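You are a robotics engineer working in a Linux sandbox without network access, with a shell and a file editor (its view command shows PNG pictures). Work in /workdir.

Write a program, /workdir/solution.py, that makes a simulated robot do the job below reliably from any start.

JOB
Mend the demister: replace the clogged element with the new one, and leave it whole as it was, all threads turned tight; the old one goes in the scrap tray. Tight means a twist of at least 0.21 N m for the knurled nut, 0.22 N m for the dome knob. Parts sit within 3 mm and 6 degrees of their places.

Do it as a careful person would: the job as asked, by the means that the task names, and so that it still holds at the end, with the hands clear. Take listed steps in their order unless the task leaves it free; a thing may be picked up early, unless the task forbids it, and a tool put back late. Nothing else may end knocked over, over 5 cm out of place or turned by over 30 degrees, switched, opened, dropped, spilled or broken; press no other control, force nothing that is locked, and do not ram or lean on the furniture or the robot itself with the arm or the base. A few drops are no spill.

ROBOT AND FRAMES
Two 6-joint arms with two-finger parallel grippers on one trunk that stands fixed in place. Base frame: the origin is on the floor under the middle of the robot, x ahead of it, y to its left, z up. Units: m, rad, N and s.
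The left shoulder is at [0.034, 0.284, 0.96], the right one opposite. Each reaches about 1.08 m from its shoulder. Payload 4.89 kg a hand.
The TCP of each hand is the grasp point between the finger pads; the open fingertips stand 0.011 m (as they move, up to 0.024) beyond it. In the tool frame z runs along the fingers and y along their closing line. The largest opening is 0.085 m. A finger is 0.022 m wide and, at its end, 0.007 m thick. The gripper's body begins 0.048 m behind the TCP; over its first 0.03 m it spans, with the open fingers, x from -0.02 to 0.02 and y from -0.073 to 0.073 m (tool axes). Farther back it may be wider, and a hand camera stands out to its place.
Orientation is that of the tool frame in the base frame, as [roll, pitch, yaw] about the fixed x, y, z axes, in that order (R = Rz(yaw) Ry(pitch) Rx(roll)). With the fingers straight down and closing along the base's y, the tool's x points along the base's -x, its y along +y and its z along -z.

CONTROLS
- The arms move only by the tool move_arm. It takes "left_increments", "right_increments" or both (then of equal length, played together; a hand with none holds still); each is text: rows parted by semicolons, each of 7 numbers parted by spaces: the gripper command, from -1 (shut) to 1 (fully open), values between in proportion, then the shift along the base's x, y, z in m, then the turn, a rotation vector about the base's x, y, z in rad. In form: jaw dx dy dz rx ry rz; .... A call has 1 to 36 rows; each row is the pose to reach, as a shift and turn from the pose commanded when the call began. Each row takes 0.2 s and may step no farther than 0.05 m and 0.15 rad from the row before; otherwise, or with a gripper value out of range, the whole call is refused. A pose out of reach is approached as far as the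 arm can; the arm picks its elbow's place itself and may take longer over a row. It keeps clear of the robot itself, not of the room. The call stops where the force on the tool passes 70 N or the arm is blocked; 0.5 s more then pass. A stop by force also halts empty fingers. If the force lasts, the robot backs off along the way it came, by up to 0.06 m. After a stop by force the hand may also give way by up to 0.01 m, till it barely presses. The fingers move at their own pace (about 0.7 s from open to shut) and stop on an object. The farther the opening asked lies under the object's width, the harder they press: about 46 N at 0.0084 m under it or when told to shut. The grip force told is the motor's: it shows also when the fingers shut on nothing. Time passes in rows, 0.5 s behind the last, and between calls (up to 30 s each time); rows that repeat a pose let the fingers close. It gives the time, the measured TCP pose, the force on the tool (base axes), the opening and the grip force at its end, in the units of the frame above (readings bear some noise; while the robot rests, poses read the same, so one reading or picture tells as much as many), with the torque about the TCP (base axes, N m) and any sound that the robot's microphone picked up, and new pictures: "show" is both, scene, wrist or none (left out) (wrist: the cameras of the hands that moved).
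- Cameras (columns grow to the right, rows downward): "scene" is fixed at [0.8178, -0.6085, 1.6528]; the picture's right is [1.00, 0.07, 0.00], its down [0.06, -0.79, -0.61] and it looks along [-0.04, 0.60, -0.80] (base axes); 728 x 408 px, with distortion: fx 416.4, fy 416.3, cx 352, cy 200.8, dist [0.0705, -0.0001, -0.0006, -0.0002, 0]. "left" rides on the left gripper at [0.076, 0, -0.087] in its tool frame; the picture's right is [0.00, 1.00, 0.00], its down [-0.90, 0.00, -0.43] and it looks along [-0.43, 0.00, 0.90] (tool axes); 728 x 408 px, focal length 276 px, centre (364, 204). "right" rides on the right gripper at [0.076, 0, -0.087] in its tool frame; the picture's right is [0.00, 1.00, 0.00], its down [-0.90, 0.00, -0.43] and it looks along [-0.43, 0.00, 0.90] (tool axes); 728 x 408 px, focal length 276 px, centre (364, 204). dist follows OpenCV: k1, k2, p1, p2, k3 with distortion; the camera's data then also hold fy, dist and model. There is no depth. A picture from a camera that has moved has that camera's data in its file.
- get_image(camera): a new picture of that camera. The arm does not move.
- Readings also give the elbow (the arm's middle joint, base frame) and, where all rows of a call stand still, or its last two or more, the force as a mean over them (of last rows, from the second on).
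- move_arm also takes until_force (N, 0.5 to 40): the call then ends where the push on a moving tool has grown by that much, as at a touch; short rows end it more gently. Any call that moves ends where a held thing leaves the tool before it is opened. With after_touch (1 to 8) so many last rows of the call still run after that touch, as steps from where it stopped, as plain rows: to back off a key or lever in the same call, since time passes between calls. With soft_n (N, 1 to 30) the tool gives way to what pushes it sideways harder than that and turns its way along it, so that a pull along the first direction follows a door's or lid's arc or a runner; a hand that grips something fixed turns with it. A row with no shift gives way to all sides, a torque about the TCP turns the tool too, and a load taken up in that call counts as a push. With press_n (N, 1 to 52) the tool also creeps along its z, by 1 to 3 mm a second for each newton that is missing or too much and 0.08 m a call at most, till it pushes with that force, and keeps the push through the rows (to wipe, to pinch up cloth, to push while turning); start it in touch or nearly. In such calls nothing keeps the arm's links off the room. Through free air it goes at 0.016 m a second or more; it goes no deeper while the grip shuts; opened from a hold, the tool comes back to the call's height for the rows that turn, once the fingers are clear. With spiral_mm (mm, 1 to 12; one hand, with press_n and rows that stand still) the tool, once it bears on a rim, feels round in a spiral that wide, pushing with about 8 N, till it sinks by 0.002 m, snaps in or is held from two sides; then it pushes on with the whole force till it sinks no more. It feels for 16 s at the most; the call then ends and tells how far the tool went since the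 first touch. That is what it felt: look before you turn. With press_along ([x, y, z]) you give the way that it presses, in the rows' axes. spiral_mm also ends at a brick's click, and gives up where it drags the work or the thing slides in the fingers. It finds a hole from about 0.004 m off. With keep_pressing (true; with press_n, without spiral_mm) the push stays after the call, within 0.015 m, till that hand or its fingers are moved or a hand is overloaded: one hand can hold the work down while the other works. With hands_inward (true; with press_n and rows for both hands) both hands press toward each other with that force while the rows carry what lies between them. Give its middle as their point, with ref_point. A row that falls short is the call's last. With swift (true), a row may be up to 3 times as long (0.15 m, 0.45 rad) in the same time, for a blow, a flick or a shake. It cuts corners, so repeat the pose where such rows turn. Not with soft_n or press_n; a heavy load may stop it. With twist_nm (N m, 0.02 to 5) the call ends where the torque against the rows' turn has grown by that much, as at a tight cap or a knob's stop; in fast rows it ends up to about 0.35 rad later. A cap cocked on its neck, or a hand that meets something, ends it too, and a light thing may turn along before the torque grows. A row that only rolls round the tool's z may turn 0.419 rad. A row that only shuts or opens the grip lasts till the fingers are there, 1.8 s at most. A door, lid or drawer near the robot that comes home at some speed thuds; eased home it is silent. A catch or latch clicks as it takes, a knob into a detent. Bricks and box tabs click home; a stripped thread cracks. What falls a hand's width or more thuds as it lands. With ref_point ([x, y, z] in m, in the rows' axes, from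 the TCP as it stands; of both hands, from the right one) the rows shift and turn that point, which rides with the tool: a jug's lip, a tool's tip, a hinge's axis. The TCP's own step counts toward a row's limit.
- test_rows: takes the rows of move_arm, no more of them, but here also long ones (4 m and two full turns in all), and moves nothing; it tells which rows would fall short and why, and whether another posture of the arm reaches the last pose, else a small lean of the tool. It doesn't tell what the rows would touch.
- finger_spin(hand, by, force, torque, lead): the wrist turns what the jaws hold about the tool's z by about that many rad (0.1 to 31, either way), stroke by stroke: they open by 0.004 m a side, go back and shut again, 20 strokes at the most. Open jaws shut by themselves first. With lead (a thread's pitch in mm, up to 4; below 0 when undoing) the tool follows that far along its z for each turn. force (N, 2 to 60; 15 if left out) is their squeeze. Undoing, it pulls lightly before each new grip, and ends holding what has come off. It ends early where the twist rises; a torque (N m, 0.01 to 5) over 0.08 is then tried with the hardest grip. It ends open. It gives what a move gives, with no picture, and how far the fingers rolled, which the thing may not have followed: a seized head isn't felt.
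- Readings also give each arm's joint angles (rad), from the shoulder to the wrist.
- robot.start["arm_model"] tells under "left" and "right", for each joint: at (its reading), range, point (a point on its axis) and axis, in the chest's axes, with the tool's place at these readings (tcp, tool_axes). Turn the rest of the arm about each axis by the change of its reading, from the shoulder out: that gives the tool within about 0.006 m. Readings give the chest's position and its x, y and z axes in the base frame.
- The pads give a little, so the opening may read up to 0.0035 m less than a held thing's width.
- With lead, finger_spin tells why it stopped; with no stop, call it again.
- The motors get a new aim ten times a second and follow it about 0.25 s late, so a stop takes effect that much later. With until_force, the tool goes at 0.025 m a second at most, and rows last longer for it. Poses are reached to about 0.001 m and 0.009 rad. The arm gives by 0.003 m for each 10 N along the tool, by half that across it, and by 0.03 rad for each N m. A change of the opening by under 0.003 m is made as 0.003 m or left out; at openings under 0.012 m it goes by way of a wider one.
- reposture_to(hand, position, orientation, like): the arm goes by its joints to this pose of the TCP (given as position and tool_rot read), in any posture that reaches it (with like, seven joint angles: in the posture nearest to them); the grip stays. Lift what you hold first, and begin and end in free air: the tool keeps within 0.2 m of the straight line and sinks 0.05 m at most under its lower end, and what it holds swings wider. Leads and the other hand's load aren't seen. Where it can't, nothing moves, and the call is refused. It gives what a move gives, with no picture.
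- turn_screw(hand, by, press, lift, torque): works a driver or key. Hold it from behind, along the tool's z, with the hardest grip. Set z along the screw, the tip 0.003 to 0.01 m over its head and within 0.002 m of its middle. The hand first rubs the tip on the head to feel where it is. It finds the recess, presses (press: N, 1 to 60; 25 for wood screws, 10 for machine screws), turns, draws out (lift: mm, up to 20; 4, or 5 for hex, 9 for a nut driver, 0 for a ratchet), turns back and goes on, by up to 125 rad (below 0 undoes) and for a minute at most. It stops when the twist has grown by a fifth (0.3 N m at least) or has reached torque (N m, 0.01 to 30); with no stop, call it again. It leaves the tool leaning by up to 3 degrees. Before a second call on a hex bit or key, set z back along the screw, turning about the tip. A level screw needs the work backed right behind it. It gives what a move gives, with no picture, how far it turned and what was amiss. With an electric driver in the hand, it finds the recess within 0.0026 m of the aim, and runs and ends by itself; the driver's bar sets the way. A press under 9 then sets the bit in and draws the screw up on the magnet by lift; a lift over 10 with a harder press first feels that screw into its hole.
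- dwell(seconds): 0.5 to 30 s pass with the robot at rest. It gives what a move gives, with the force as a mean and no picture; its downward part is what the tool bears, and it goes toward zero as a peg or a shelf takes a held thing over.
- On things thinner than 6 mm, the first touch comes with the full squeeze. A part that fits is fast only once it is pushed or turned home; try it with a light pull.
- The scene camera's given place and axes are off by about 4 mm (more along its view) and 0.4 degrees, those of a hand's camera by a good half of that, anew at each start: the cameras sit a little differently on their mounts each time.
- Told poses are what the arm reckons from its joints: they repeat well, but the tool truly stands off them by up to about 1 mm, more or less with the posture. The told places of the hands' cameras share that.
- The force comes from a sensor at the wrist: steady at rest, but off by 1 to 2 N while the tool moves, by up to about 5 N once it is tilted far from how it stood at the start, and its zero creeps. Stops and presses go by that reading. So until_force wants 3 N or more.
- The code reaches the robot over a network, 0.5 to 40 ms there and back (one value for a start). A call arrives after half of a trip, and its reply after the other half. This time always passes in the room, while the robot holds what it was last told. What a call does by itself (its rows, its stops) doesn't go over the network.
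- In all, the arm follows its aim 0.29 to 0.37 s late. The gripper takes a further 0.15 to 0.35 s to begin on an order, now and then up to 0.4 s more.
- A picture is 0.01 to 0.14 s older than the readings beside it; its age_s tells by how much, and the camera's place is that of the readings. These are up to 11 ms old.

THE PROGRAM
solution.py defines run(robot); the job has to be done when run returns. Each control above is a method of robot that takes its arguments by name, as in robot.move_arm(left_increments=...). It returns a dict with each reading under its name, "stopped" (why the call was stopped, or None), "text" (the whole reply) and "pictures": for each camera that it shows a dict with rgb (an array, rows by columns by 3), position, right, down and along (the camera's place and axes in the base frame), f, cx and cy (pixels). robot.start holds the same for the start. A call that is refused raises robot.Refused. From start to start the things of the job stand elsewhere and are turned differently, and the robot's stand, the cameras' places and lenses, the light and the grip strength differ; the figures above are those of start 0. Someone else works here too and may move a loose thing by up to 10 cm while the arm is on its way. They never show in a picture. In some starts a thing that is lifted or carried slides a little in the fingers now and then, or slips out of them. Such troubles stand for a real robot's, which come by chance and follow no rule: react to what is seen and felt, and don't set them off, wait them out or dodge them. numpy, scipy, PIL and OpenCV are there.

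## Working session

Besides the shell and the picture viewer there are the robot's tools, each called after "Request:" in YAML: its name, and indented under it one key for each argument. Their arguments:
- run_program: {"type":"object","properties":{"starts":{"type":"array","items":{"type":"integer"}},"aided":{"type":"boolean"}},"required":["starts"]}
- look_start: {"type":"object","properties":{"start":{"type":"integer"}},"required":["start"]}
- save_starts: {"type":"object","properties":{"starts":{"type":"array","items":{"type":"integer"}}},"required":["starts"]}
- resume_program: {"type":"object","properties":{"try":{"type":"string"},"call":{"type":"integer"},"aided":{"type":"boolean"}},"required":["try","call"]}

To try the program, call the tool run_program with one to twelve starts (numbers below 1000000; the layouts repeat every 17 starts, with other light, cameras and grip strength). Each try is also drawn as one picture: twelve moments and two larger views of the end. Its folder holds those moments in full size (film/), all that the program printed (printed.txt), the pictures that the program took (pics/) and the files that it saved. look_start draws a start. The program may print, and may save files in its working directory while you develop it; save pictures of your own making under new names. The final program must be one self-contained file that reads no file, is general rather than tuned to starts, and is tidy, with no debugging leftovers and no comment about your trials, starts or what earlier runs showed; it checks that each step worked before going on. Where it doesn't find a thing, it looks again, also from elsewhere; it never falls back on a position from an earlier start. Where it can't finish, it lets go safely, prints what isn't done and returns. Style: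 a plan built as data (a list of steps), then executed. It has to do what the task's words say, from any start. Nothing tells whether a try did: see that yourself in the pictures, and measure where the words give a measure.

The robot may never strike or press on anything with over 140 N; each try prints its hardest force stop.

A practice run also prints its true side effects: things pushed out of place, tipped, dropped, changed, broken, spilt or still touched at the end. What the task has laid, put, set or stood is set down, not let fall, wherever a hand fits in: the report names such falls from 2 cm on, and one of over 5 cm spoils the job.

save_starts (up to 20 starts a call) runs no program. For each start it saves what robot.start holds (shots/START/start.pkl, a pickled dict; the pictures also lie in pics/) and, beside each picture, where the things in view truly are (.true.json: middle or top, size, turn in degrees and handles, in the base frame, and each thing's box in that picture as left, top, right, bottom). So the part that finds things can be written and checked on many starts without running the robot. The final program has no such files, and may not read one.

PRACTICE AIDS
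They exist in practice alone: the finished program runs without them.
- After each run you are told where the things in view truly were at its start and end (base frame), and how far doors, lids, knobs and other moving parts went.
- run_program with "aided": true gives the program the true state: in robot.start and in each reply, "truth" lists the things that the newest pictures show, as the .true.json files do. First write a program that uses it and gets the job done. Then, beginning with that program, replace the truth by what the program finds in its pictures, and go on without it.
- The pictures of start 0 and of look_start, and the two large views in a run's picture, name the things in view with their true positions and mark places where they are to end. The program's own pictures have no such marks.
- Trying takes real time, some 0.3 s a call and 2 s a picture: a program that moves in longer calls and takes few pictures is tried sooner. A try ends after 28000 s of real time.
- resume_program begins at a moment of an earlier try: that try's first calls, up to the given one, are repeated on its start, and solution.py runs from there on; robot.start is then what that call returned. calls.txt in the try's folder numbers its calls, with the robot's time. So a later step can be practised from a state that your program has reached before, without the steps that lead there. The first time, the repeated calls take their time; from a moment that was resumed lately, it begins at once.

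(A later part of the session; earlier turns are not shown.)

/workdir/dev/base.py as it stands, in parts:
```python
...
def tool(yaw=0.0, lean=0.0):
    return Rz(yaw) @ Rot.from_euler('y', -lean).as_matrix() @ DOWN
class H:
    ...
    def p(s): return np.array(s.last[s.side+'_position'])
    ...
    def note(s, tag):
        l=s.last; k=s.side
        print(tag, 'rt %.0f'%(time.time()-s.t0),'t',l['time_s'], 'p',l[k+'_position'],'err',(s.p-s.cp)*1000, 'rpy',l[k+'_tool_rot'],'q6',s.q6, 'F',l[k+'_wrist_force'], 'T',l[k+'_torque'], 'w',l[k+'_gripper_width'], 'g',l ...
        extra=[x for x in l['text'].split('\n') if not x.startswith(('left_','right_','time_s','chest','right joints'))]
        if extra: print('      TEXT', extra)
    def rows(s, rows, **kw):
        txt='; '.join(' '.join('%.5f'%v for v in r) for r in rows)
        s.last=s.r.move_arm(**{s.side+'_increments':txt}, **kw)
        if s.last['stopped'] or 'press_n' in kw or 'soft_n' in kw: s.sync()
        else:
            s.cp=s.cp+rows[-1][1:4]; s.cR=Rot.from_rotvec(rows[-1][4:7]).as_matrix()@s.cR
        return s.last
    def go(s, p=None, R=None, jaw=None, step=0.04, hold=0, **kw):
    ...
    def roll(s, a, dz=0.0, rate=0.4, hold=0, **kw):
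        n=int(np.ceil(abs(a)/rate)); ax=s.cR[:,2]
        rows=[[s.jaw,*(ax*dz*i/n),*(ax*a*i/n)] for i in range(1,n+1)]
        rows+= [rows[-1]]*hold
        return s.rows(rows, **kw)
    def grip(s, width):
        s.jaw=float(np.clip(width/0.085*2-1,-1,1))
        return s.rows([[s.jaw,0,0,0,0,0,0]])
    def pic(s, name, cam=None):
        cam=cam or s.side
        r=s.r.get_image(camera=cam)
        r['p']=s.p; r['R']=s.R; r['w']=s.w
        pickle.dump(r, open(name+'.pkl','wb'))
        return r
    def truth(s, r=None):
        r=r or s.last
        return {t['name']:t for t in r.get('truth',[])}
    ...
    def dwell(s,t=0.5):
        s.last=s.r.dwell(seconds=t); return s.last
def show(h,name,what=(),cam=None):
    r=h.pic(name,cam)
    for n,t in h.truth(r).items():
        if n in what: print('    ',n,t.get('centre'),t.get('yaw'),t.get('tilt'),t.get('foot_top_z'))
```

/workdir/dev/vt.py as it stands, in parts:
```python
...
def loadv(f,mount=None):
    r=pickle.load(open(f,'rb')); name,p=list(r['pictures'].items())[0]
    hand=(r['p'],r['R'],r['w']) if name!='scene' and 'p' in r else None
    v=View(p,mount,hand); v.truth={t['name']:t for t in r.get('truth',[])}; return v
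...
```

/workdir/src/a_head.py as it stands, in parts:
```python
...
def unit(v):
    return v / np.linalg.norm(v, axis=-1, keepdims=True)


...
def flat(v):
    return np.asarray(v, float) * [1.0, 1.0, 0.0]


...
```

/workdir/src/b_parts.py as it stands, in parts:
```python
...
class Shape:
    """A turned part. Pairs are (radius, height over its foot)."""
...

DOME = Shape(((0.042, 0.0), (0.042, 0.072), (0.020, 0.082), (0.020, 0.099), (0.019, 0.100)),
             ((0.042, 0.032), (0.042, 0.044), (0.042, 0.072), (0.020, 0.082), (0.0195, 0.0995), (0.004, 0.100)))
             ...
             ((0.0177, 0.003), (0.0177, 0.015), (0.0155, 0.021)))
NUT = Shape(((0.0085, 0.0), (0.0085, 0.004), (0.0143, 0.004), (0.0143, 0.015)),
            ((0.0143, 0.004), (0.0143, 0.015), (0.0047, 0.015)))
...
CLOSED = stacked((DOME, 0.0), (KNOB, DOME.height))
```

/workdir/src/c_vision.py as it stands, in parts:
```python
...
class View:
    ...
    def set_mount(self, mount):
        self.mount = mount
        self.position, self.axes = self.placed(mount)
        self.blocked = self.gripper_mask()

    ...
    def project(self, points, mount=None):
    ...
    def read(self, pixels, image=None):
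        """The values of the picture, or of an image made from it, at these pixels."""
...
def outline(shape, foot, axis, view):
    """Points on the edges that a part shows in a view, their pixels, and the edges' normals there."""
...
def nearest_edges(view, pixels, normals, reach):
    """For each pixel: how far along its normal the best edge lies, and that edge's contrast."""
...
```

View /workdir/pics/m.png

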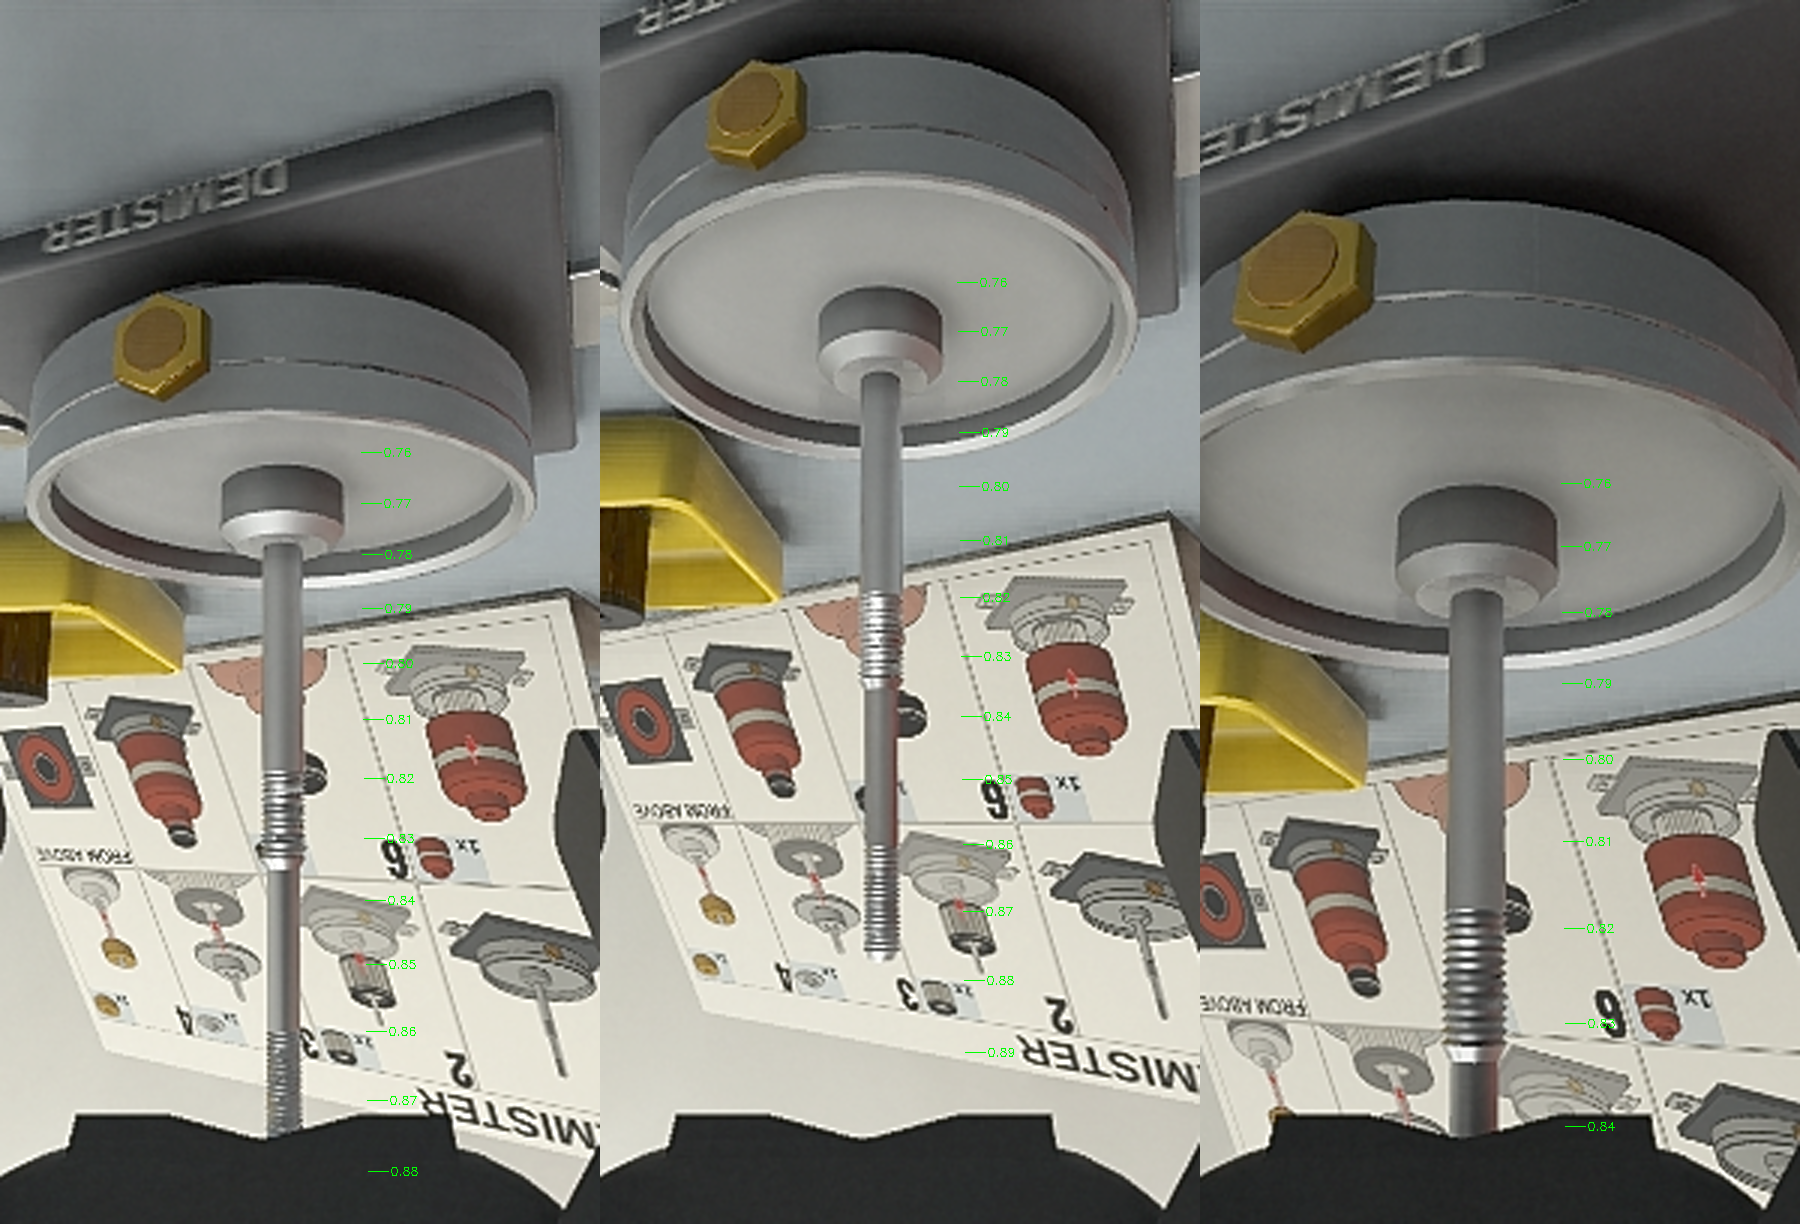

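```bash
cd /workdir; cat > dev/e6.py <<'E'
def run(robot):
    h=H(robot)
    D=np.array([0.7640,-0.0850]); d=D-[0.06,-0.42]; phi=np.arctan2(d[1],d[0]); u=d/np.linalg.norm(d)
    T=h.truth(h.pic('s0','scene'))
    def spiral(mm=4,n=8):
        h.rows([[h.jaw,0,0,0,0,0,0]]*2,press_n=n,spiral_mm=mm,press_along=[0,0,-1]); h.note('spiral')
    P=np.array(T['clamp plate']['centre'][:2])
    h.go([*P,0.93],tool(phi),jaw=0.0); h.go([*P,0.80],hold=1); show(h,'a0',['clamp plate']); h.go([*P,0.769],step=0.01,hold=1); h.grip(0); h.note('grip')
    h.go([*P,0.92]); show(h,'a1',['clamp plate'])
    h.go([D[0]+0.003,D[1],0.915],hold=1); show(h,'a2',['clamp plate'])
    h.go([D[0]+0.003,D[1],0.89],step=0.005,until_force=4); h.note('touch top'); show(h,'a3',['clamp plate'])
    spiral(5); show(h,'a4',['clamp plate'])
    h.go([*h.cp[:2],0.835],step=0.005,until_force=4); h.note('down'); show(h,'a5',['clamp plate'])
    if h.p[2]>0.844:
        spiral(3); show(h,'a6',['clamp plate'])
    h.grip(0.04); show(h,'a7',['clamp plate']); h.go([*D,0.93])
    N=np.array(T['knurled nut']['centre'][:2])
    R0=tool(phi+2.7)
    h.go([*N,0.93],tool(phi),jaw=0.1); h.go([*N,0.80],hold=1); show(h,'n0',['knurled nut']); h.go([*N,0.7675],step=0.01,hold=1); h.grip(0); h.note('grip')
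    h.go([*N,0.92]); show(h,'n1',['knurled nut'])
    h.go([*D,0.915],hold=1); h.roll(-2.7,hold=1); show(h,'n2',['knurled nut'])
    h.go([*D,0.85],step=0.005,until_force=4); h.note('touch'); show(h,'n3',['knurled nut'])
    for i in range(3):
        h.roll(1.8,rate=0.3,press_n=5); h.note('turn'); show(h,'n4%d'%i,['knurled nut'])
    z=h.p[2]; h.go([*h.cp[:2],z+0.002],hold=3); h.note('pull'); h.go([*h.cp[:2],z])
E
cat dev/base.py dev/e6.py > solution.py
```

```text
(no output)
```

Request:
resume_program:
  try: "008_start2"
  call: 173
  aided: true

```text
start 2: the program ran to its end; ended at 520 s after 39 calls; force stops 0; side effects: mf nut is still touched; picture: runs/010_start2/film.png
truly, at the start (base frame, m): element middle [0.755, -0.217, 0.762], turned 129.0 degrees; filter dome middle [0.764, -0.085, 0.818], turned -45.0 degrees; dome knob middle [0.764, -0.085, 0.878], turned -45.0 degrees; scrap tray top [0.955, -0.123, 0.744], turned -59.0 degrees; fire hose cabinet right door middle [0.533, 0.526, 1.1], turned to 0.0 degrees (shut 0.0, open 100.0)
truly, at the end (base frame, m): element middle [0.764, -0.085, 0.79], turned 135.0 degrees; clamp plate middle [0.764, -0.085, 0.819], turned -42.0 degrees; filter dome middle [0.86, -0.3, 0.79], turned -45.0 degrees; knurled nut middle [0.764, -0.085, 0.84], turned 142.0 degrees; dome knob middle [0.62, -0.031, 0.75], turned -44.0 degrees; clogged element middle [0.956, -0.124, 0.766], turned -52.0 degrees; scrap tray top [0.955, -0.123, 0.744], turned -59.0 degrees; scrap tray middle [0.955, -0.123, 0.755], turned -59.0 degrees; demister leaflet middle [1.105, 0.072, 0.873], turned -30.0 degrees; fire hose cabinet right door middle [0.533, 0.526, 1.1], turned to 0.0 degrees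 (shut 0.0, open 100.0)
truly, parts that move: fire hose cabinet right door turns from 0 (shut) to 100 (open) degrees: 0 at the start, 0 to 0 on the way, 0 at the end
ool got"]
     clamp plate [0.767, -0.085, 0.887] -42.0 0 [0.88, 0.894]
spiral rt 34 t 492.5 p [0.7639, -0.0847, 0.8411] err [0. 0. 0.] rpy [3.14, -0.005, -2.689] q6 -0.18 F [0.0, 0.4, 1.0] T [-0.08, 0.02, 0.0] w 0.022 g 34.7
      TEXT ['the right tool went since the first touch: [-0.0022, 0.0006, -0.0674]', 'stopped in row 2 (right hand): it sank and bears again, or is held from two sides; the commanded pose is now the measured one']
     clamp plate [0.764, -0.085, 0.819] -42.0 0 [0.812, 0.826]
down rt 38 t 493.7 p [0.7639, -0.0847, 0.8411] err [0. 0. 0.] rpy [3.14, -0.005, -2.689] q6 -0.18 F [0.0, 0.5, 1.2] T [-0.08, 0.04, -0.01] w 0.022 g 34.1
      TEXT ["stopped in row 2 (right hand): the force on the tool changed by as much as was asked; the commanded pose now lies on the row's line, as far along as the tool got"]
     clamp plate [0.764, -0.085, 0.819] -42.0 0 [0.812, 0.826]
     clamp plate [0.764, -0.085, 0.819] -42.0 0 [0.812, 0.826]
     knurled nut [0.66, 0.04, 0.747] -63.0 0 [0.74, 0.755]
grip rt 51 t 503.0 p [0.6603, 0.04, 0.7679] err [0.3 0.  0.4] rpy [3.142, -0.003, -2.698] q6 0.033 F [0.5, 0.2, 0.8] T [-0.08, 0.09, 0.0] w 0.0288 g 34.5
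     knurled nut [0.66, 0.04, 0.9] -63.0 0 [0.892, 0.907]
     knurled nut [0.764, -0.085, 0.895] 92.0 0 [0.887, 0.903]
touch rt 67 t 512.1 p [0.7638, -0.0847, 0.8621] err [0. 0. 0.] rpy [3.138, 0.001, 0.003] q6 -2.873 F [-1.2, 1.3, -0.2] T [-0.11, 0.1, -0.02] w 0.0288 g 35.0
      TEXT ["stopped in row 13 (right hand): the force on the tool changed by as much as was asked; the commanded pose now lies on the row's line, as far along as the tool got"]
     knurled nut [0.764, -0.085, 0.843] 92.0 0 [0.835, 0.85]
turn rt 71 t 514.0 p [0.7631, -0.0846, 0.861] err [0. 0. 0.] rpy [-3.14, -0.001, -1.8] q6 -1.07 F [-3.9, 1.9, 4.1] T [-0.06, 0.07, 0.03] w 0.0288 g 34.6
     knurled nut [0.764, -0.085, 0.841] -12.0 0 [0.833, 0.848]
turn rt 76 t 515.9 p [0.7631, -0.0845, 0.8606] err [0. 0. 0.] rpy [-3.138, -0.004, 2.683] q6 0.731 F [-2.6, 1.6, 2.7] T [-0.05, 0.12, 0.03] w 0.0288 g 34.7
     knurled nut [0.764, -0.085, 0.84] -115.0 0 [0.833, 0.848]
turn rt 80 t 517.8 p [0.7635, -0.0845, 0.8604] err [0. 0. 0.] rpy [-3.136, 0.002, 0.882] q6 2.531 F [-2.8, 2.0, 3.0] T [-0.11, 0.09, 0.03] w 0.0288 g 34.6
     knurled nut [0.764, -0.085, 0.84] 142.0 0 [0.832, 0.847]
pull rt 83 t 519.3 p [0.7635, -0.0845, 0.8604] err [ 0.  0. -2.] rpy [-3.135, 0.002, 0.881] q6 2.531 F [-2.1, 2.5, -0.6] T [-0.09, 0.04, 0.03] w 0.0288 g 34.9
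```

```bash
cd /workdir; cut -c1-330 runs/010_start2/printed.txt
```

```text
     clamp plate [0.739, 0.06, 0.747] -45.0 0 [0.74, 0.754]
grip rt 10 t 480.5 p [0.7391, 0.0597, 0.7696] err [ 0.1 -0.3  0.6] rpy [3.138, -0.002, -2.689] q6 0.0 F [0.5, 0.4, 0.7] T [-0.05, 0.1, 0.01] w 0.022 g 35.0
     clamp plate [0.74, 0.06, 0.898] -42.0 0 [0.891, 0.905]
     clamp plate [0.768, -0.085, 0.893] -42.0 0 [0.886, 0.9]
touch top rt 20 t 485.0 p [0.7668, -0.0853, 0.9093] err [0. 0. 0.] rpy [3.138, -0.002, -2.689] q6 -0.182 F [-0.2, 0.6, 0.7] T [-0.09, 0.11, 0.0] w 0.022 g 34.8
      TEXT ["stopped in row 4 (right hand): the force on the tool changed by as much as was asked; the commanded pose now lies on the row's line, as far along as the tool got"]
     clamp plate [0.767, -0.085, 0.887] -42.0 0 [0.88, 0.894]
spiral rt 34 t 492.5 p [0.7639, -0.0847, 0.8411] err [0. 0. 0.] rpy [3.14, -0.005, -2.689] q6 -0.18 F [0.0, 0.4, 1.0] T [-0.08, 0.02, 0.0] w 0.022 g 34.7
      TEXT ['the right tool went since the first touch: [-0.0022, 0.0006, -0.0674]', 'stopped in row 2 (right hand): it sank and bears again, or is held from two sides; the commanded pose is now the measured one']
     clamp plate [0.764, -0.085, 0.819] -42.0 0 [0.812, 0.826]
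down rt 38 t 493.7 p [0.7639, -0.0847, 0.8411] err [0. 0. 0.] rpy [3.14, -0.005, -2.689] q6 -0.18 F [0.0, 0.5, 1.2] T [-0.08, 0.04, -0.01] w 0.022 g 34.1
      TEXT ["stopped in row 2 (right hand): the force on the tool changed by as much as was asked; the commanded pose now lies on the row's line, as far along as the tool got"]
     clamp plate [0.764, -0.085, 0.819] -42.0 0 [0.812, 0.826]
     clamp plate [0.764, -0.085, 0.819] -42.0 0 [0.812, 0.826]
     knurled nut [0.66, 0.04, 0.747] -63.0 0 [0.74, 0.755]
grip rt 51 t 503.0 p [0.6603, 0.04, 0.7679] err [0.3 0.  0.4] rpy [3.142, -0.003, -2.698] q6 0.033 F [0.5, 0.2, 0.8] T [-0.08, 0.09, 0.0] w 0.0288 g 34.5
     knurled nut [0.66, 0.04, 0.9] -63.0 0 [0.892, 0.907]
     knurled nut [0.764, -0.085, 0.895] 92.0 0 [0.887, 0.903]
touch rt 67 t 512.1 p [0.7638, -0.0847, 0.8621] err [0. 0. 0.] rpy [3.138, 0.001, 0.003] q6 -2.873 F [-1.2, 1.3, -0.2] T [-0.11, 0.1, -0.02] w 0.0288 g 35.0
      TEXT ["stopped in row 13 (right hand): the force on the tool changed by as much as was asked; the commanded pose now lies on the row's line, as far along as the tool got"]
     knurled nut [0.764, -0.085, 0.843] 92.0 0 [0.835, 0.85]
turn rt 71 t 514.0 p [0.7631, -0.0846, 0.861] err [0. 0. 0.] rpy [-3.14, -0.001, -1.8] q6 -1.07 F [-3.9, 1.9, 4.1] T [-0.06, 0.07, 0.03] w 0.0288 g 34.6
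     knurled nut [0.764, -0.085, 0.841] -12.0 0 [0.833, 0.848]
turn rt 76 t 515.9 p [0.7631, -0.0845, 0.8606] err [0. 0. 0.] rpy [-3.138, -0.004, 2.683] q6 0.731 F [-2.6, 1.6, 2.7] T [-0.05, 0.12, 0.03] w 0.0288 g 34.7
     knurled nut [0.764, -0.085, 0.84] -115.0 0 [0.833, 0.848]
turn rt 80 t 517.8 p [0.7635, -0.0845, 0.8604] err [0. 0. 0.] rpy [-3.136, 0.002, 0.882] q6 2.531 F [-2.8, 2.0, 3.0] T [-0.11, 0.09, 0.03] w 0.0288 g 34.6
     knurled nut [0.764, -0.085, 0.84] 142.0 0 [0.832, 0.847]
pull rt 83 t 519.3 p [0.7635, -0.0845, 0.8604] err [ 0.  0. -2.] rpy [-3.135, 0.002, 0.881] q6 2.531 F [-2.1, 2.5, -0.6] T [-0.09, 0.04, 0.03] w 0.0288 g 34.9
```

```bash
cd /workdir; tail -1 runs/010_start2/calls.txt; cat > dev/e7.py <<'E'
def run(robot):
    h=H(robot,jaw=-1.0)
    D=np.array([0.7640,-0.0850]); d=D-[0.06,-0.42]; phi=np.arctan2(d[1],d[0]); u=d/np.linalg.norm(d)
    T=h.truth(h.pic('s0','scene'))
    def spiral(mm=4,n=8):
        h.rows([[h.jaw,0,0,0,0,0,0]]*2,press_n=n,spiral_mm=mm,press_along=[0,0,-1]); h.note('spiral')
    def rundown(name,wopen,pitch,z):
        for i in range(9):
            h.grip(wopen)
            h.go([*D,z],tool(phi+0.18-h.q6))
            h.roll(-2.9-h.q6); h.grip(0); h.note('gripped')
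            q=h.q6
            h.roll(5.8,dz=pitch*5.8/6.283,rate=0.4 if i<4 else 0.15*1.1,twist_nm=0.1); h.note('stroke'); show(h,'t',[name])
            z-=pitch*(h.q6-q)/6.283
            if h.last['stopped']: break
        h.dwell(); h.note('rest')
        for i in range(12):
            if h.q6>2.8: break
            h.roll(0.05,hold=2); h.note('more')
            if abs(h.T[2])>0.42: break
        h.grip(wopen); h.note('open'); show(h,'t',[name])
    rundown('knurled nut',0.038,0.00125,0.8596)
    h.go([*D,0.93]); h.roll(-h.q6)
    P=np.array(T['filter dome']['centre'][:2])
    h.go([*P,0.93],jaw=0.4); h.go([*P,0.87],hold=1); show(h,'d0',['filter dome']); h.go([*P,0.846],step=0.01,hold=1); h.grip(0); h.note('grip')
    h.go([*P,1.0]); show(h,'d1',['filter dome'])
    h.go([*D,1.0],hold=1); h.go([D[0]+0.002,D[1],0.90],step=0.02,hold=1); show(h,'d2',['filter dome'])
    h.go([D[0]+0.002,D[1],0.87],step=0.005,until_force=4); h.note('touch'); show(h,'d3',['filter dome'])
    if h.p[2]>0.876: spiral(4); show(h,'d4',['filter dome'])
    h.grip(0.055); show(h,'d5',['filter dome']); h.go([*D,0.93])
    N=np.array(T['dome knob']['centre'][:2])
    h.go([*N,0.93],tool(phi),jaw=0.3); h.go([*N,0.80],hold=1); show(h,'n0',['dome knob']); h.go([*N,0.7678],step=0.01,hold=1); h.grip(0); h.note('grip')
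    h.go([*N,0.93]); show(h,'n1',['dome knob'])
    h.go([*D,0.92],hold=1); h.roll(-2.7,hold=1); show(h,'n2',['dome knob'])
    h.go([*D,0.89],step=0.004,until_force=4); h.note('touch'); show(h,'n3',['dome knob'])
    for i in range(3):
        h.roll(1.8,rate=0.3,press_n=5); h.note('turn'); show(h,'n4%d'%i,['dome knob'])
    z=h.p[2]; h.go([*h.cp[:2],z+0.002],hold=3); h.note('pull'); h.go([*h.cp[:2],z])
    rundown('dome knob',0.046,0.001,z)
    h.go([*D,0.96],hold=1); show(h,'end',['dome knob','filter dome'])
E
cat dev/base.py dev/e7.py > solution.py
```

```text
212 520.2 s move_arm
```

Request:
resume_program:
  try: "010_start2"
  call: 212
  aided: true

```text
start 2: the program ran to its end; ended at 749 s after 135 calls; force stops 0; side effects: none; picture: runs/011_start2/film.png
truly, at the start (base frame, m): element middle [0.755, -0.217, 0.762], turned 129.0 degrees; filter dome middle [0.764, -0.085, 0.818], turned -45.0 degrees; dome knob middle [0.764, -0.085, 0.878], turned -45.0 degrees; scrap tray top [0.955, -0.123, 0.744], turned -59.0 degrees; fire hose cabinet right door middle [0.533, 0.526, 1.1], turned to 0.0 degrees (shut 0.0, open 100.0)
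truly, at the end (base frame, m): element middle [0.764, -0.085, 0.79], turned 135.0 degrees; clamp plate middle [0.764, -0.085, 0.819], turned -42.0 degrees; filter dome middle [0.765, -0.085, 0.818], turned -45.0 degrees; knurled nut middle [0.764, -0.085, 0.833], turned 47.0 degrees; dome knob middle [0.764, -0.085, 0.878], turned -32.0 degrees; clogged element middle [0.956, -0.124, 0.766], turned -52.0 degrees; scrap tray top [0.955, -0.123, 0.744], turned -59.0 degrees; scrap tray middle [0.955, -0.123, 0.755], turned -59.0 degrees; demister leaflet middle [1.105, 0.072, 0.873], turned -30.0 degrees; fire hose cabinet right door middle [0.533, 0.526, 1.1], turned to 0.0 degrees (shut 0.0, open 100.0)
truly, parts that move: fire hose cabinet right door turns from 0 (shut) to 100 (open) degrees: 0 at the start, 0 to 0 on the way, 0 at the end; blue mailer left inner wall turns from 90 (shut) to 0 (open) degrees: 0 at the start, 0 to 0 on the way, 0 at the end
 err [ 0.7     1.     -1.5293] rpy [-3.136, -0.009, 0.506] q6 2.904 F [1.4, 3.7, 2.4] T [-0.15, 0.11, 0.02] w 0.036 g 35.2
     dome knob [0.764, -0.085, 0.881] -118.0 0 [0.871, 0.892]
gripped rt 307 t 702.4 p [0.7656, -0.0846, 0.8964] err [ 1.6     0.4    -1.4289] rpy [-3.14, -0.004, 0.026] q6 -2.897 F [1.1, 0.5, 0.9] T [-0.08, 0.16, -0.04] w 0.036 g 34.3
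stroke rt 318 t 706.9 p [0.765, -0.0837, 0.8951] err [ 1.      1.3    -1.8057] rpy [-3.138, -0.007, 0.504] q6 2.908 F [1.5, 3.3, 0.9] T [-0.15, 0.11, 0.02] w 0.036 g 34.1
     dome knob [0.764, -0.085, 0.88] -91.0 0 [0.87, 0.891]
gripped rt 329 t 714.0 p [0.7652, -0.0846, 0.8957] err [ 1.2     0.4    -1.2049] rpy [-3.136, -0.005, 0.025] q6 -2.897 F [1.4, 2.7, 1.7] T [-0.09, 0.19, 0.0] w 0.036 g 34.7
stroke rt 359 t 722.6 p [0.7649, -0.0837, 0.8947] err [ 0.9     1.3    -1.2818] rpy [-3.138, -0.007, 0.508] q6 2.904 F [2.3, 3.8, 1.5] T [-0.11, 0.2, 0.01] w 0.036 g 34.6
     dome knob [0.764, -0.085, 0.879] -63.0 0 [0.869, 0.89]
gripped rt 371 t 730.6 p [0.765, -0.0846, 0.8943] err [ 1.      0.4    -1.6817] rpy [-3.138, -0.002, 0.026] q6 -2.897 F [0.9, 1.8, 0.9] T [-0.18, 0.16, -0.03] w 0.0356 g 35.0
stroke rt 406 t 741.2 p [0.7644, -0.0838, 0.8934] err [0. 0. 0.] rpy [-3.138, -0.009, 0.716] q6 2.697 F [0.9, 0.4, 1.2] T [-0.07, 0.16, -0.13] w 0.0356 g 35.0
      TEXT ['stopped in row 36 (right hand): the torque grew by the amount asked; the commanded pose is now the measured one']
     dome knob [0.764, -0.085, 0.878] -24.0 0 [0.868, 0.889]
rest rt 410 t 742.3 p [0.7644, -0.0838, 0.8934] err [0. 0. 0.] rpy [-3.138, -0.009, 0.719] q6 2.695 F [1.1, 0.5, 1.1] T [-0.06, 0.2, -0.07] w 0.0356 g 34.7
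more rt 413 t 743.5 p [0.7644, -0.0838, 0.8934] err [0. 0. 0.] rpy [-3.138, -0.009, 0.675] q6 2.737 F [1.3, 0.3, 0.6] T [-0.07, 0.18, 0.09] w 0.0356 g 34.4
more rt 416 t 744.8 p [0.7644, -0.0839, 0.8934] err [ 0.  -0.1  0. ] rpy [-3.138, -0.009, 0.621] q6 2.793 F [1.4, 0.1, 0.9] T [-0.09, 0.2, 0.12] w 0.0356 g 34.3
more rt 418 t 746.1 p [0.7645, -0.0839, 0.8934] err [ 0.1 -0.1  0. ] rpy [-3.138, -0.009, 0.576] q6 2.838 F [-0.2, -0.4, 1.5] T [-0.42, -0.07, 0.19] w 0.0356 g 34.5
open rt 421 t 747.5 p [0.7645, -0.0839, 0.8934] err [ 0.1 -0.1  0. ] rpy [-3.138, -0.007, 0.571] q6 2.843 F [0.8, 0.4, 0.5] T [-0.09, 0.14, -0.02] w 0.0464 g 0.0
     dome knob [0.764, -0.085, 0.878] -32.0 0 [0.868, 0.889]
     filter dome [0.765, -0.085, 0.818] -45.0 0 [0.768, 0.868]
     dome knob [0.764, -0.085, 0.878] -32.0 0 [0.868, 0.889]
```

```bash
cd /workdir; sed -e 's/rpy \[[^]]*\]//' -e 's/; the commanded pose.*//' -e 's/rt [0-9]* //' runs/011_start2/printed.txt | cut -c1-230
```

```text
gripped t 527.7 p [0.7643, -0.0844, 0.8579] err [ 0.3  0.6 -1.7]  q6 -2.904 F [0.7, 2.9, 0.7] T [-0.01, 0.06, 0.0] w 0.0284 g 34.7
stroke t 531.3 p [0.7641, -0.0844, 0.8569] err [ 0.1     0.6    -1.5461]  q6 2.906 F [-2.5, 2.2, 0.2] T [-0.11, 0.02, 0.01] w 0.0284 g 34.7
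     knurled nut [0.764, -0.085, 0.839] 168.0 0 [0.831, 0.846]
gripped t 538.8 p [0.7648, -0.0845, 0.857] err [ 0.8     0.5    -1.4441]  q6 -2.901 F [1.0, 2.8, 0.8] T [-0.01, 0.13, 0.01] w 0.028 g 34.6
stroke t 542.5 p [0.7644, -0.0842, 0.8557] err [ 0.4     0.8    -1.5902]  q6 2.904 F [1.4, 4.1, 0.6] T [-0.07, 0.12, 0.02] w 0.028 g 34.6
     knurled nut [0.764, -0.085, 0.838] -164.0 0 [0.83, 0.845]
gripped t 550.2 p [0.7644, -0.0845, 0.8555] err [ 0.4     0.5    -1.7892]  q6 -2.892 F [0.7, 3.9, 1.0] T [-0.03, 0.07, -0.01] w 0.028 g 34.7
stroke t 554.7 p [0.7644, -0.0841, 0.8544] err [ 0.4     0.9    -1.7353]  q6 2.909 F [-0.3, 3.8, 0.5] T [0.04, -0.08, 0.03] w 0.028 g 34.2
     knurled nut [0.764, -0.085, 0.836] -137.0 0 [0.829, 0.844]
gripped t 562.0 p [0.7643, -0.0846, 0.8547] err [ 0.3     0.4    -1.4351]  q6 -2.899 F [0.8, 3.7, 1.2] T [-0.1, 0.12, -0.02] w 0.0284 g 35.0
stroke t 567.2 p [0.7641, -0.0843, 0.8533] err [ 0.1     0.7    -1.6812]  q6 2.908 F [0.8, 3.8, 0.2] T [-0.03, 0.12, 0.02] w 0.0284 g 34.8
     knurled nut [0.764, -0.085, 0.835] -108.0 0 [0.828, 0.843]
gripped t 574.6 p [0.7649, -0.0847, 0.8539] err [ 0.9     0.3    -1.0798]  q6 -2.901 F [1.2, 2.5, 0.6] T [0.06, 0.17, -0.03] w 0.0284 g 34.8
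stroke t 582.5 p [0.764, -0.0842, 0.8527] err [ 0.      0.8    -1.1259]  q6 2.901 F [1.2, 3.8, 0.6] T [-0.09, 0.14, 0.03] w 0.028 g 35.2
     knurled nut [0.764, -0.085, 0.834] -78.0 0 [0.827, 0.842]
gripped t 589.8 p [0.7648, -0.0843, 0.8529] err [ 0.8     0.7    -0.9255]  q6 -2.902 F [0.7, 3.7, 0.4] T [-0.1, 0.08, -0.01] w 0.0284 g 34.3
stroke t 597.0 p [0.763, -0.0843, 0.8519] err [0. 0. 0.]  q6 0.829 F [0.4, 0.3, 0.8] T [-0.05, 0.24, -0.1] w 0.028 g 34.4
      TEXT ['stopped in row 24 (right hand): the torque grew by the amount asked
     knurled nut [0.764, -0.085, 0.833] 71.0 0 [0.826, 0.841]
rest t 598.0 p [0.763, -0.0843, 0.8519] err [0. 0. 0.]  q6 0.824 F [0.5, -0.7, 0.8] T [0.04, 0.14, -0.09] w 0.028 g 34.3
more t 599.3 p [0.763, -0.0843, 0.8519] err [0. 0. 0.]  q6 0.867 F [1.0, -0.3, 0.8] T [-0.17, 0.17, 0.08] w 0.028 g 34.3
more t 600.6 p [0.763, -0.0843, 0.8519] err [0. 0. 0.]  q6 0.918 F [-0.2, -0.9, 1.3] T [-0.07, 0.05, 0.08] w 0.028 g 34.6
more t 601.8 p [0.763, -0.0843, 0.8519] err [0. 0. 0.]  q6 0.97 F [0.8, 0.8, 0.4] T [0.0, 0.16, 0.06] w 0.028 g 35.5
more t 603.1 p [0.763, -0.0843, 0.8518] err [ 0.   0.  -0.1]  q6 1.014 F [0.5, 0.1, 1.4] T [-0.04, 0.19, 0.17] w 0.028 g 34.6
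more t 604.4 p [0.7631, -0.0842, 0.8518] err [ 0.1  0.1 -0.1]  q6 1.065 F [0.9, 0.1, 0.9] T [-0.08, 0.25, 0.13] w 0.028 g 35.1
more t 605.6 p [0.7631, -0.0842, 0.8518] err [ 0.1  0.1 -0.1]  q6 1.114 F [0.6, 0.3, 0.5] T [-0.02, -0.01, 0.2] w 0.028 g 34.6
more t 606.9 p [0.7631, -0.0842, 0.8518] err [ 0.1  0.1 -0.1]  q6 1.162 F [0.4, 0.4, 0.3] T [-0.08, 0.01, 0.29] w 0.028 g 34.4
more t 608.1 p [0.7631, -0.0841, 0.8518] err [ 0.1  0.2 -0.1]  q6 1.21 F [-0.7, 0.3, 1.2] T [0.0, -0.12, 0.24] w 0.028 g 34.7
more t 609.4 p [0.7631, -0.0841, 0.8518] err [ 0.1  0.2 -0.1]  q6 1.26 F [0.6, 0.9, 0.5] T [-0.04, -0.16, 0.29] w 0.0284 g 34.6
more t 610.6 p [0.7631, -0.084, 0.8518] err [ 0.1  0.3 -0.1]  q6 1.311 F [0.3, 1.0, 1.0] T [-0.23, 0.35, 0.34] w 0.0284 g 35.0
more t 611.9 p [0.7631, -0.084, 0.8517] err [ 0.1  0.3 -0.2]  q6 1.356 F [1.9, 1.1, 0.7] T [-0.04, -0.06, 0.39] w 0.0284 g 34.7
more t 613.2 p [0.7632, -0.0839, 0.8517] err [ 0.2  0.4 -0.2]  q6 1.41 F [2.5, 1.0, 0.7] T [-0.09, 0.11, 0.34] w 0.0288 g 34.5
open t 614.4 p [0.7632, -0.084, 0.8516] err [ 0.2  0.3 -0.3]  q6 1.421 F [1.5, 0.6, 0.4] T [-0.11, 0.22, 0.0] w 0.0376 g 0.0
     knurled nut [0.764, -0.085, 0.833] 47.0 0 [0.826, 0.841]
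     filter dome [0.86, -0.3, 0.79] -45.0 0 [0.74, 0.84]
grip t 623.5 p [0.8599, -0.3, 0.8456] err [-0.1  0.  -0.4]  q6 -0.293 F [0.7, 1.5, 1.0] T [-0.19, 0.2, -0.01] w 0.04 g 35.0
     filter dome [0.86, -0.3, 0.943] -45.0 0 [0.893, 0.993]
     filter dome [0.766, -0.085, 0.844] -45.0 0 [0.794, 0.894]
touch t 630.4 p [0.7659, -0.085, 0.8961] err [0. 0. 0.]  q6 -0.005 F [-1.9, 0.9, 1.9] T [-0.09, 0.27, 0.0] w 0.04 g 34.9
      TEXT ["stopped in row 3 (right hand): the force on the tool changed by as much as was asked
     filter dome [0.766, -0.085, 0.84] -45.0 0 [0.79, 0.89]
spiral t 634.1 p [0.7644, -0.0851, 0.8738] err [0. 0. 0.]  q6 -0.002 F [0.6, 1.0, -0.8] T [-0.09, 0.31, -0.01] w 0.04 g 34.6
      TEXT ['the right tool went since the first touch: [-0.0005, -0.0001, -0.0216]', 'stopped in row 2 (right hand): it sank and bears again, or is held from two sides
     filter dome [0.765, -0.085, 0.818] -45.0 0 [0.768, 0.868]
     filter dome [0.765, -0.085, 0.818] -45.0 0 [0.768, 0.868]
     dome knob [0.62, -0.031, 0.75] -44.0 0 [0.74, 0.761]
grip t 643.5 p [0.6202, -0.0311, 0.7671] err [ 0.2 -0.1 -0.7]  q6 -0.04 F [1.2, 0.7, 1.2] T [-0.11, 0.21, -0.01] w 0.0352 g 35.1
     dome knob [0.62, -0.032, 0.913] -45.0 0 [0.902, 0.924]
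     dome knob [0.766, -0.085, 0.903] 110.0 0 [0.893, 0.914]
touch t 650.9 p [0.7647, -0.0846, 0.9072] err [0. 0. 0.]  q6 -2.869 F [0.2, 0.8, 1.2] T [-0.08, 0.2, -0.02] w 0.0352 g 35.2
      TEXT ["stopped in row 6 (right hand): the force on the tool changed by as much as was asked
     dome knob [0.766, -0.085, 0.891] 110.0 0 [0.88, 0.901]
turn t 652.9 p [0.7639, -0.0842, 0.9039] err [0. 0. 0.]  q6 -1.068 F [-1.2, 2.8, 0.4] T [-0.13, 0.16, 0.0] w 0.0352 g 34.9
     dome knob [0.764, -0.086, 0.887] 7.0 0 [0.877, 0.898]
turn t 654.8 p [0.7639, -0.0848, 0.9009] err [0. 0. 0.]  q6 0.731 F [-1.7, 0.2, 4.4] T [0.13, -0.01, 0.02] w 0.0352 g 34.2
     dome knob [0.764, -0.085, 0.884] -97.0 0 [0.874, 0.895]
turn t 656.7 p [0.7632, -0.085, 0.9006] err [0. 0. 0.]  q6 2.527 F [-5.4, 0.4, 4.9] T [-0.14, 0.16, 0.03] w 0.0352 g 34.5
     dome knob [0.764, -0.085, 0.884] 160.0 0 [0.873, 0.895]
pull t 658.2 p [0.7632, -0.085, 0.9007] err [ 0.   0.  -1.9]  q6 2.531 F [-4.5, 0.7, 1.5] T [-0.19, 0.15, 0.03] w 0.0352 g 35.1
gripped t 666.7 p [0.7653, -0.0848, 0.899] err [ 1.3  0.2 -1.6]  q6 -2.899 F [0.7, 2.7, 0.5] T [-0.02, 0.11, 0.0] w 0.0356 g 34.7
stroke t 670.4 p [0.7651, -0.0838, 0.8979] err [ 1.1     1.2    -1.7769]  q6 2.902 F [1.5, 4.3, 0.3] T [-0.12, 0.19, 0.03] w 0.0356 g 35.0
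     dome knob [0.764, -0.085, 0.883] -173.0 0 [0.873, 0.894]
gripped t 677.7 p [0.7654, -0.0845, 0.8982] err [ 1.4     0.5    -1.4767]  q6 -2.896 F [0.6, 1.0, 1.2] T [-0.15, 0.1, -0.01] w 0.0356 g 34.9
stroke t 681.9 p [0.7652, -0.0838, 0.897] err [ 1.2     1.2    -1.7536]  q6 2.911 F [1.1, 5.0, 1.0] T [-0.24, 0.09, 0.01] w 0.0356 g 35.2
     dome knob [0.764, -0.085, 0.882] -146.0 0 [0.872, 0.893]
gripped t 689.8 p [0.7652, -0.0844, 0.8976] err [ 1.2     0.6    -1.1525]  q6 -2.899 F [0.7, 3.2, 1.4] T [-0.08, 0.12, -0.01] w 0.036 g 35.4
stroke t 694.3 p [0.7647, -0.084, 0.8963] err [ 0.7     1.     -1.5293]  q6 2.904 F [1.4, 3.7, 2.4] T [-0.15, 0.11, 0.02] w 0.036 g 35.2
     dome knob [0.764, -0.085, 0.881] -118.0 0 [0.871, 0.892]
gripped t 702.4 p [0.7656, -0.0846, 0.8964] err [ 1.6     0.4    -1.4289]  q6 -2.897 F [1.1, 0.5, 0.9] T [-0.08, 0.16, -0.04] w 0.036 g 34.3
stroke t 706.9 p [0.765, -0.0837, 0.8951] err [ 1.      1.3    -1.8057]  q6 2.908 F [1.5, 3.3, 0.9] T [-0.15, 0.11, 0.02] w 0.036 g 34.1
     dome knob [0.764, -0.085, 0.88] -91.0 0 [0.87, 0.891]
gripped t 714.0 p [0.7652, -0.0846, 0.8957] err [ 1.2     0.4    -1.2049]  q6 -2.897 F [1.4, 2.7, 1.7] T [-0.09, 0.19, 0.0] w 0.036 g 34.7
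stroke t 722.6 p [0.7649, -0.0837, 0.8947] err [ 0.9     1.3    -1.2818]  q6 2.904 F [2.3, 3.8, 1.5] T [-0.11, 0.2, 0.01] w 0.036 g 34.6
     dome knob [0.764, -0.085, 0.879] -63.0 0 [0.869, 0.89]
gripped t 730.6 p [0.765, -0.0846, 0.8943] err [ 1.      0.4    -1.6817]  q6 -2.897 F [0.9, 1.8, 0.9] T [-0.18, 0.16, -0.03] w 0.0356 g 35.0
stroke t 741.2 p [0.7644, -0.0838, 0.8934] err [0. 0. 0.]  q6 2.697 F [0.9, 0.4, 1.2] T [-0.07, 0.16, -0.13] w 0.0356 g 35.0
      TEXT ['stopped in row 36 (right hand): the torque grew by the amount asked
     dome knob [0.764, -0.085, 0.878] -24.0 0 [0.868, 0.889]
rest t 742.3 p [0.7644, -0.0838, 0.8934] err [0. 0. 0.]  q6 2.695 F [1.1, 0.5, 1.1] T [-0.06, 0.2, -0.07] w 0.0356 g 34.7
more t 743.5 p [0.7644, -0.0838, 0.8934] err [0. 0. 0.]  q6 2.737 F [1.3, 0.3, 0.6] T [-0.07, 0.18, 0.09] w 0.0356 g 34.4
more t 744.8 p [0.7644, -0.0839, 0.8934] err [ 0.  -0.1  0. ]  q6 2.793 F [1.4, 0.1, 0.9] T [-0.09, 0.2, 0.12] w 0.0356 g 34.3
more t 746.1 p [0.7645, -0.0839, 0.8934] err [ 0.1 -0.1  0. ]  q6 2.838 F [-0.2, -0.4, 1.5] T [-0.42, -0.07, 0.19] w 0.0356 g 34.5
open t 747.5 p [0.7645, -0.0839, 0.8934] err [ 0.1 -0.1  0. ]  q6 2.843 F [0.8, 0.4, 0.5] T [-0.09, 0.14, -0.02] w 0.0464 g 0.0
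     dome knob [0.764, -0.085, 0.878] -32.0 0 [0.868, 0.889]
     filter dome [0.765, -0.085, 0.818] -45.0 0 [0.768, 0.868]
     dome knob [0.764, -0.085, 0.878] -32.0 0 [0.868, 0.889]
```

```bash
cd /workdir; cat > dev/t3.py <<'E'
exec(open('/workdir/dev/vt.py').read())
MS=np.array([.003]*3+[.005]*3)
rings=np.array([(0.0424,0.0397),(0.0421,0.0536),(0.0393,0.0777),(0.0211,0.0828),(0.0192,0.1),(0.01785,0.1052),(0.0181,0.1165),(0.0153,0.121)])
def mk(rings):
    r=[tuple(x) for x in rings]
    return Shape(((0.042,0),(0.042,0.070),r[2],r[3],(0.02,0.0835),(0.02,0.099),(0.019,0.1),(0.01,0.1),(0.01,r[5][1]),r[5],r[6],(0.017,0.117),(0.017,0.118),r[7]),tuple(r))
D=[]
for d in sorted(glob.glob('runs/006_*')):
    vs=[loadv(f'{d}/k{i}.pkl') for i in range(5)]
    c=np.array(vs[0].truth['filter dome']['centre'])-[0,0,0.05]
    F=fit(mk(rings),vs,c,shifts=np.eye(3)*0.01,mount_spread=MS,reaches=(10,8,6,4,3,2,2,1.5,1.5))
    D.append([vs,F.foot,F.mount,c])
N=len(D); K=len(rings)
for it in range(8):
    S=mk(rings); n=2*K+9*N; A=np.zeros((n,n)); b=np.zeros(n); res=[]
    for i,(vs,foot,mount,c) in enumerate(D):
        for v in vs:
            v.set_mount(mount)
            P,px,nn=outline(S,foot,UP,v); o,ct=nearest_edges(v,px,nn,2)
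            J=np.zeros((len(P),n)); rad=unit(flat(P-foot))
            def dd(dp=0,dm=None): return ((v.project(P+dp,None if dm is None else mount+dm)-px)*nn).sum(1)/1e-5
            for k in range(K):
                m=np.abs(P[:,2]-foot[2]-rings[k,1])<1e-7
                J[m,2*k]=dd(1e-5*rad)[m]; J[m,2*k+1]=dd(1e-5*UP)[m]
            for j in range(3): J[:,2*K+9*i+j]=dd(1e-5*np.eye(3)[j])
            for j in range(6): J[:,2*K+9*i+3+j]=dd(0,1e-5*np.eye(6)[j])
            w=ct**2/(ct**2+64)/(1+(o/0.5)**2)*0.3
            A+=J.T@(J*w[:,None]); b+=J.T@(w*o); res.append(o)
        s=slice(2*K+9*i+3,2*K+9*i+9); A[s,s]+=np.diag(1/MS**2); b[s]-=mount/MS**2
        s=slice(2*K+9*i,2*K+9*i+3); sg=np.array([.001,.001,.0005]); A[s,s]+=np.diag(1/sg**2); b[s]-=(foot-c)/sg**2
    A[:2*K,:2*K]+=np.eye(2*K)*1e5
    A[2*K-1,2*K-1]+=1e10
    x=np.linalg.solve(A,b); rings=rings+x[:2*K].reshape(K,2)
    for i,e in enumerate(D): e[1]=e[1]+x[2*K+9*i:2*K+9*i+3]; e[2]=e[2]+x[2*K+9*i+3:2*K+9*i+9]
    print(it,np.median(abs(np.concatenate(res))),np.mean([e[2] for e in D],0)*1000,np.mean([e[1]-e[3] for e in D],0)*1000)
print(rings*1000)
for e in D: print((e[1]-e[3])*1000,e[2]*1000)
E
python dev/t3.py
```

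```text
0 0.24787576496601105 [-0.2127 -1.3035  0.7354 -3.3761  0.7236 -0.7117] [ 0.0828 -0.2585 -1.03  ]
1 0.23927512764930725 [-0.191  -1.0784  0.9106 -2.307   0.5735 -0.3115] [ 0.0733 -0.2581 -0.9234]
2 0.23750822246074677 [-0.183  -0.9862  0.9867 -1.8859  0.5138 -0.0868] [ 0.0695 -0.2569 -0.8683]
3 0.23619961738586426 [-0.1781 -0.9345  1.0297 -1.6516  0.4771  0.0737] [ 0.0672 -0.2562 -0.8351]
4 0.23585619032382965 [-0.1738 -0.9006  1.0493 -1.5034  0.447   0.2064] [ 0.0655 -0.2557 -0.8112]
5 0.23457065224647522 [-0.1698 -0.8774  1.0586 -1.4035  0.4187  0.3155] [ 0.0641 -0.2549 -0.7945]
6 0.23359256982803345 [-0.1688 -0.8616  1.0642 -1.3362  0.4096  0.3715] [ 0.0631 -0.2544 -0.7826]
7 0.23158084601163864 [-0.1679 -0.8495  1.0715 -1.2803  0.4038  0.3827] [ 0.0626 -0.2541 -0.7742]
[[ 42.2464  39.7157]
 [ 41.9572  53.5341]
 [ 39.0356  77.5051]
 [ 20.9652  82.6633]
 [ 18.9625  99.7303]
 [ 17.8675 105.6984]
 [ 17.8494 116.7746]
 [ 15.1113 120.9673]]
[ 0.4167 -0.3477 -0.7936] [-1.3271 -3.1981  2.2373  3.1202  1.0718  6.6376]
[ 0.5614 -1.2709 -0.9141] [-0.299   1.0922 -2.9691 -2.1211  2.066  -0.1241]
[-0.8967 -1.2618 -1.1349] [ 0.3769 -2.4606  1.6131 -3.3314 -2.0188  2.6585]
[-0.8661  0.8249 -0.3276] [-1.0073 -1.272   5.3939 -1.9081 -2.5206  2.1904]
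[-1.5498 -0.3605 -0.3676] [-1.5425 -1.344   0.3055 -2.1967 -0.475   0.5741]
[-0.2951 -1.0821 -0.9876] [-0.4366 -0.4225  1.3658 -0.1306 -1.3733  2.1092]
[ 0.9458 -0.747  -0.8083] [ 1.7353  0.7074 -0.552   1.3438  4.2262 -3.247 ]
[ 0.6827  2.0326 -0.4793] [ 0.0271 -1.238   4.3846 -4.2058 -1.147  -0.3928]
[-0.4573 -0.0255 -0.4742] [ 0.242  -2.7738  2.1687 -4.3225  1.4604 -1.4506]
[ 1.1923 -0.1766 -1.1851] [-1.8188  0.5893 -0.1181  1.2329  4.0399 -3.766 ]
[ 0.5738 -0.5081 -0.7996] [ 0.3594 -1.5228  0.6286 -1.7772  0.7232  0.3923]
[ 0.4434 -0.1264 -1.0189] [ 1.6758  1.6491 -1.6008 -1.0678 -1.2075 -0.99  ]
```

```bash
cd /workdir; python - <<'E'
import re
s=open('src/b_parts.py').read()
a=s.index('DOME = Shape'); b=s.index('NUT = Shape')
s=s[:a]+'''DOME = Shape(((0.042, 0.0), (0.042, 0.069), (0.039, 0.0768), (0.021, 0.082), (0.020, 0.083), (0.020, 0.098), (0.019, 0.100)),
             ((0.0421, 0.039), (0.0421, 0.0528), (0.039, 0.0768), (0.021, 0.082), (0.019, 0.0995)))
KNOB = Shape(((0.010, 0.0), (0.010, 0.005), (0.0178, 0.005), (0.0178, 0.016), (0.015, 0.0203)),
             ((0.0178, 0.005), (0.0178, 0.016), (0.0151, 0.0203)))
'''+s[b:]
open('src/b_parts.py','w').write(s)
E
cat > dev/t4.py <<'E'
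exec(open('/workdir/dev/vt.py').read())
MS=np.array([.003]*3+[.005]*3)
vs=[]
for f in sorted(glob.glob('runs/002_start2/*.pkl')+glob.glob('runs/003_start2/*.pkl')):
    try: v=loadv(f)
    except Exception as e: print(f,e); continue
    k=v.truth.get('dome knob'); print(f,v.hand and v.hand[0],k and k['centre'])
    if v.hand is not None and k and k['centre']==[0.764,-0.085,0.878] and v.hand[0][2]>0.91: vs.append(v)
F=fit(CLOSED,vs,[0.764,-0.085,0.768],shifts=np.eye(3)*0.001,mount_spread=MS,reaches=(10,8,6,4,3,2,2,1.5,1.5))
print(F)
pickle.dump(F.mount,open('dev/m2.pkl','wb'))
E
python dev/t4.py
```

```text
runs/002_start2/a1.pkl None [0.764, -0.085, 0.878]
runs/002_start2/a2.pkl None [0.764, -0.085, 0.878]
runs/002_start2/a3.pkl None [0.764, -0.085, 0.878]
runs/002_start2/a4.pkl None [0.764, -0.085, 0.878]
runs/002_start2/a5.pkl None [0.764, -0.085, 0.878]
runs/002_start2/a6.pkl None [0.764, -0.085, 0.878]
runs/002_start2/b0.pkl None [0.764, -0.085, 0.879]
runs/003_start2/a6.pkl None [0.764, -0.085, 0.878]
runs/003_start2/b0.pkl None [0.764, -0.085, 0.879]
runs/003_start2/b1.pkl None [0.764, -0.085, 0.88]
runs/003_start2/b2.pkl None [0.764, -0.085, 0.881]
runs/003_start2/b3.pkl None [0.764, -0.085, 0.882]
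runs/003_start2/b4.pkl None [0.764, -0.085, 0.883]
runs/003_start2/b5.pkl None [0.764, -0.085, 0.884]
runs/003_start2/b6.pkl None [0.763, -0.085, 0.89]Traceback (most recent call last):
  File "/workdir/dev/t4.py", line 9, in <module>
    F=fit(CLOSED,vs,[0.764,-0.085,0.768],shifts=np.eye(3)*0.001,mount_spread=MS,reaches=(10,8,6,4,3,2,2,1.5,1.5))
  File "/workdir/src/c_vision.py", line 147, in fit
    foot0, axis0, mount0 = np.array(foot, float), np.array(axis, float), views[0].mount
                                                                         ~~~~~^^^
IndexError: list index out of range
```

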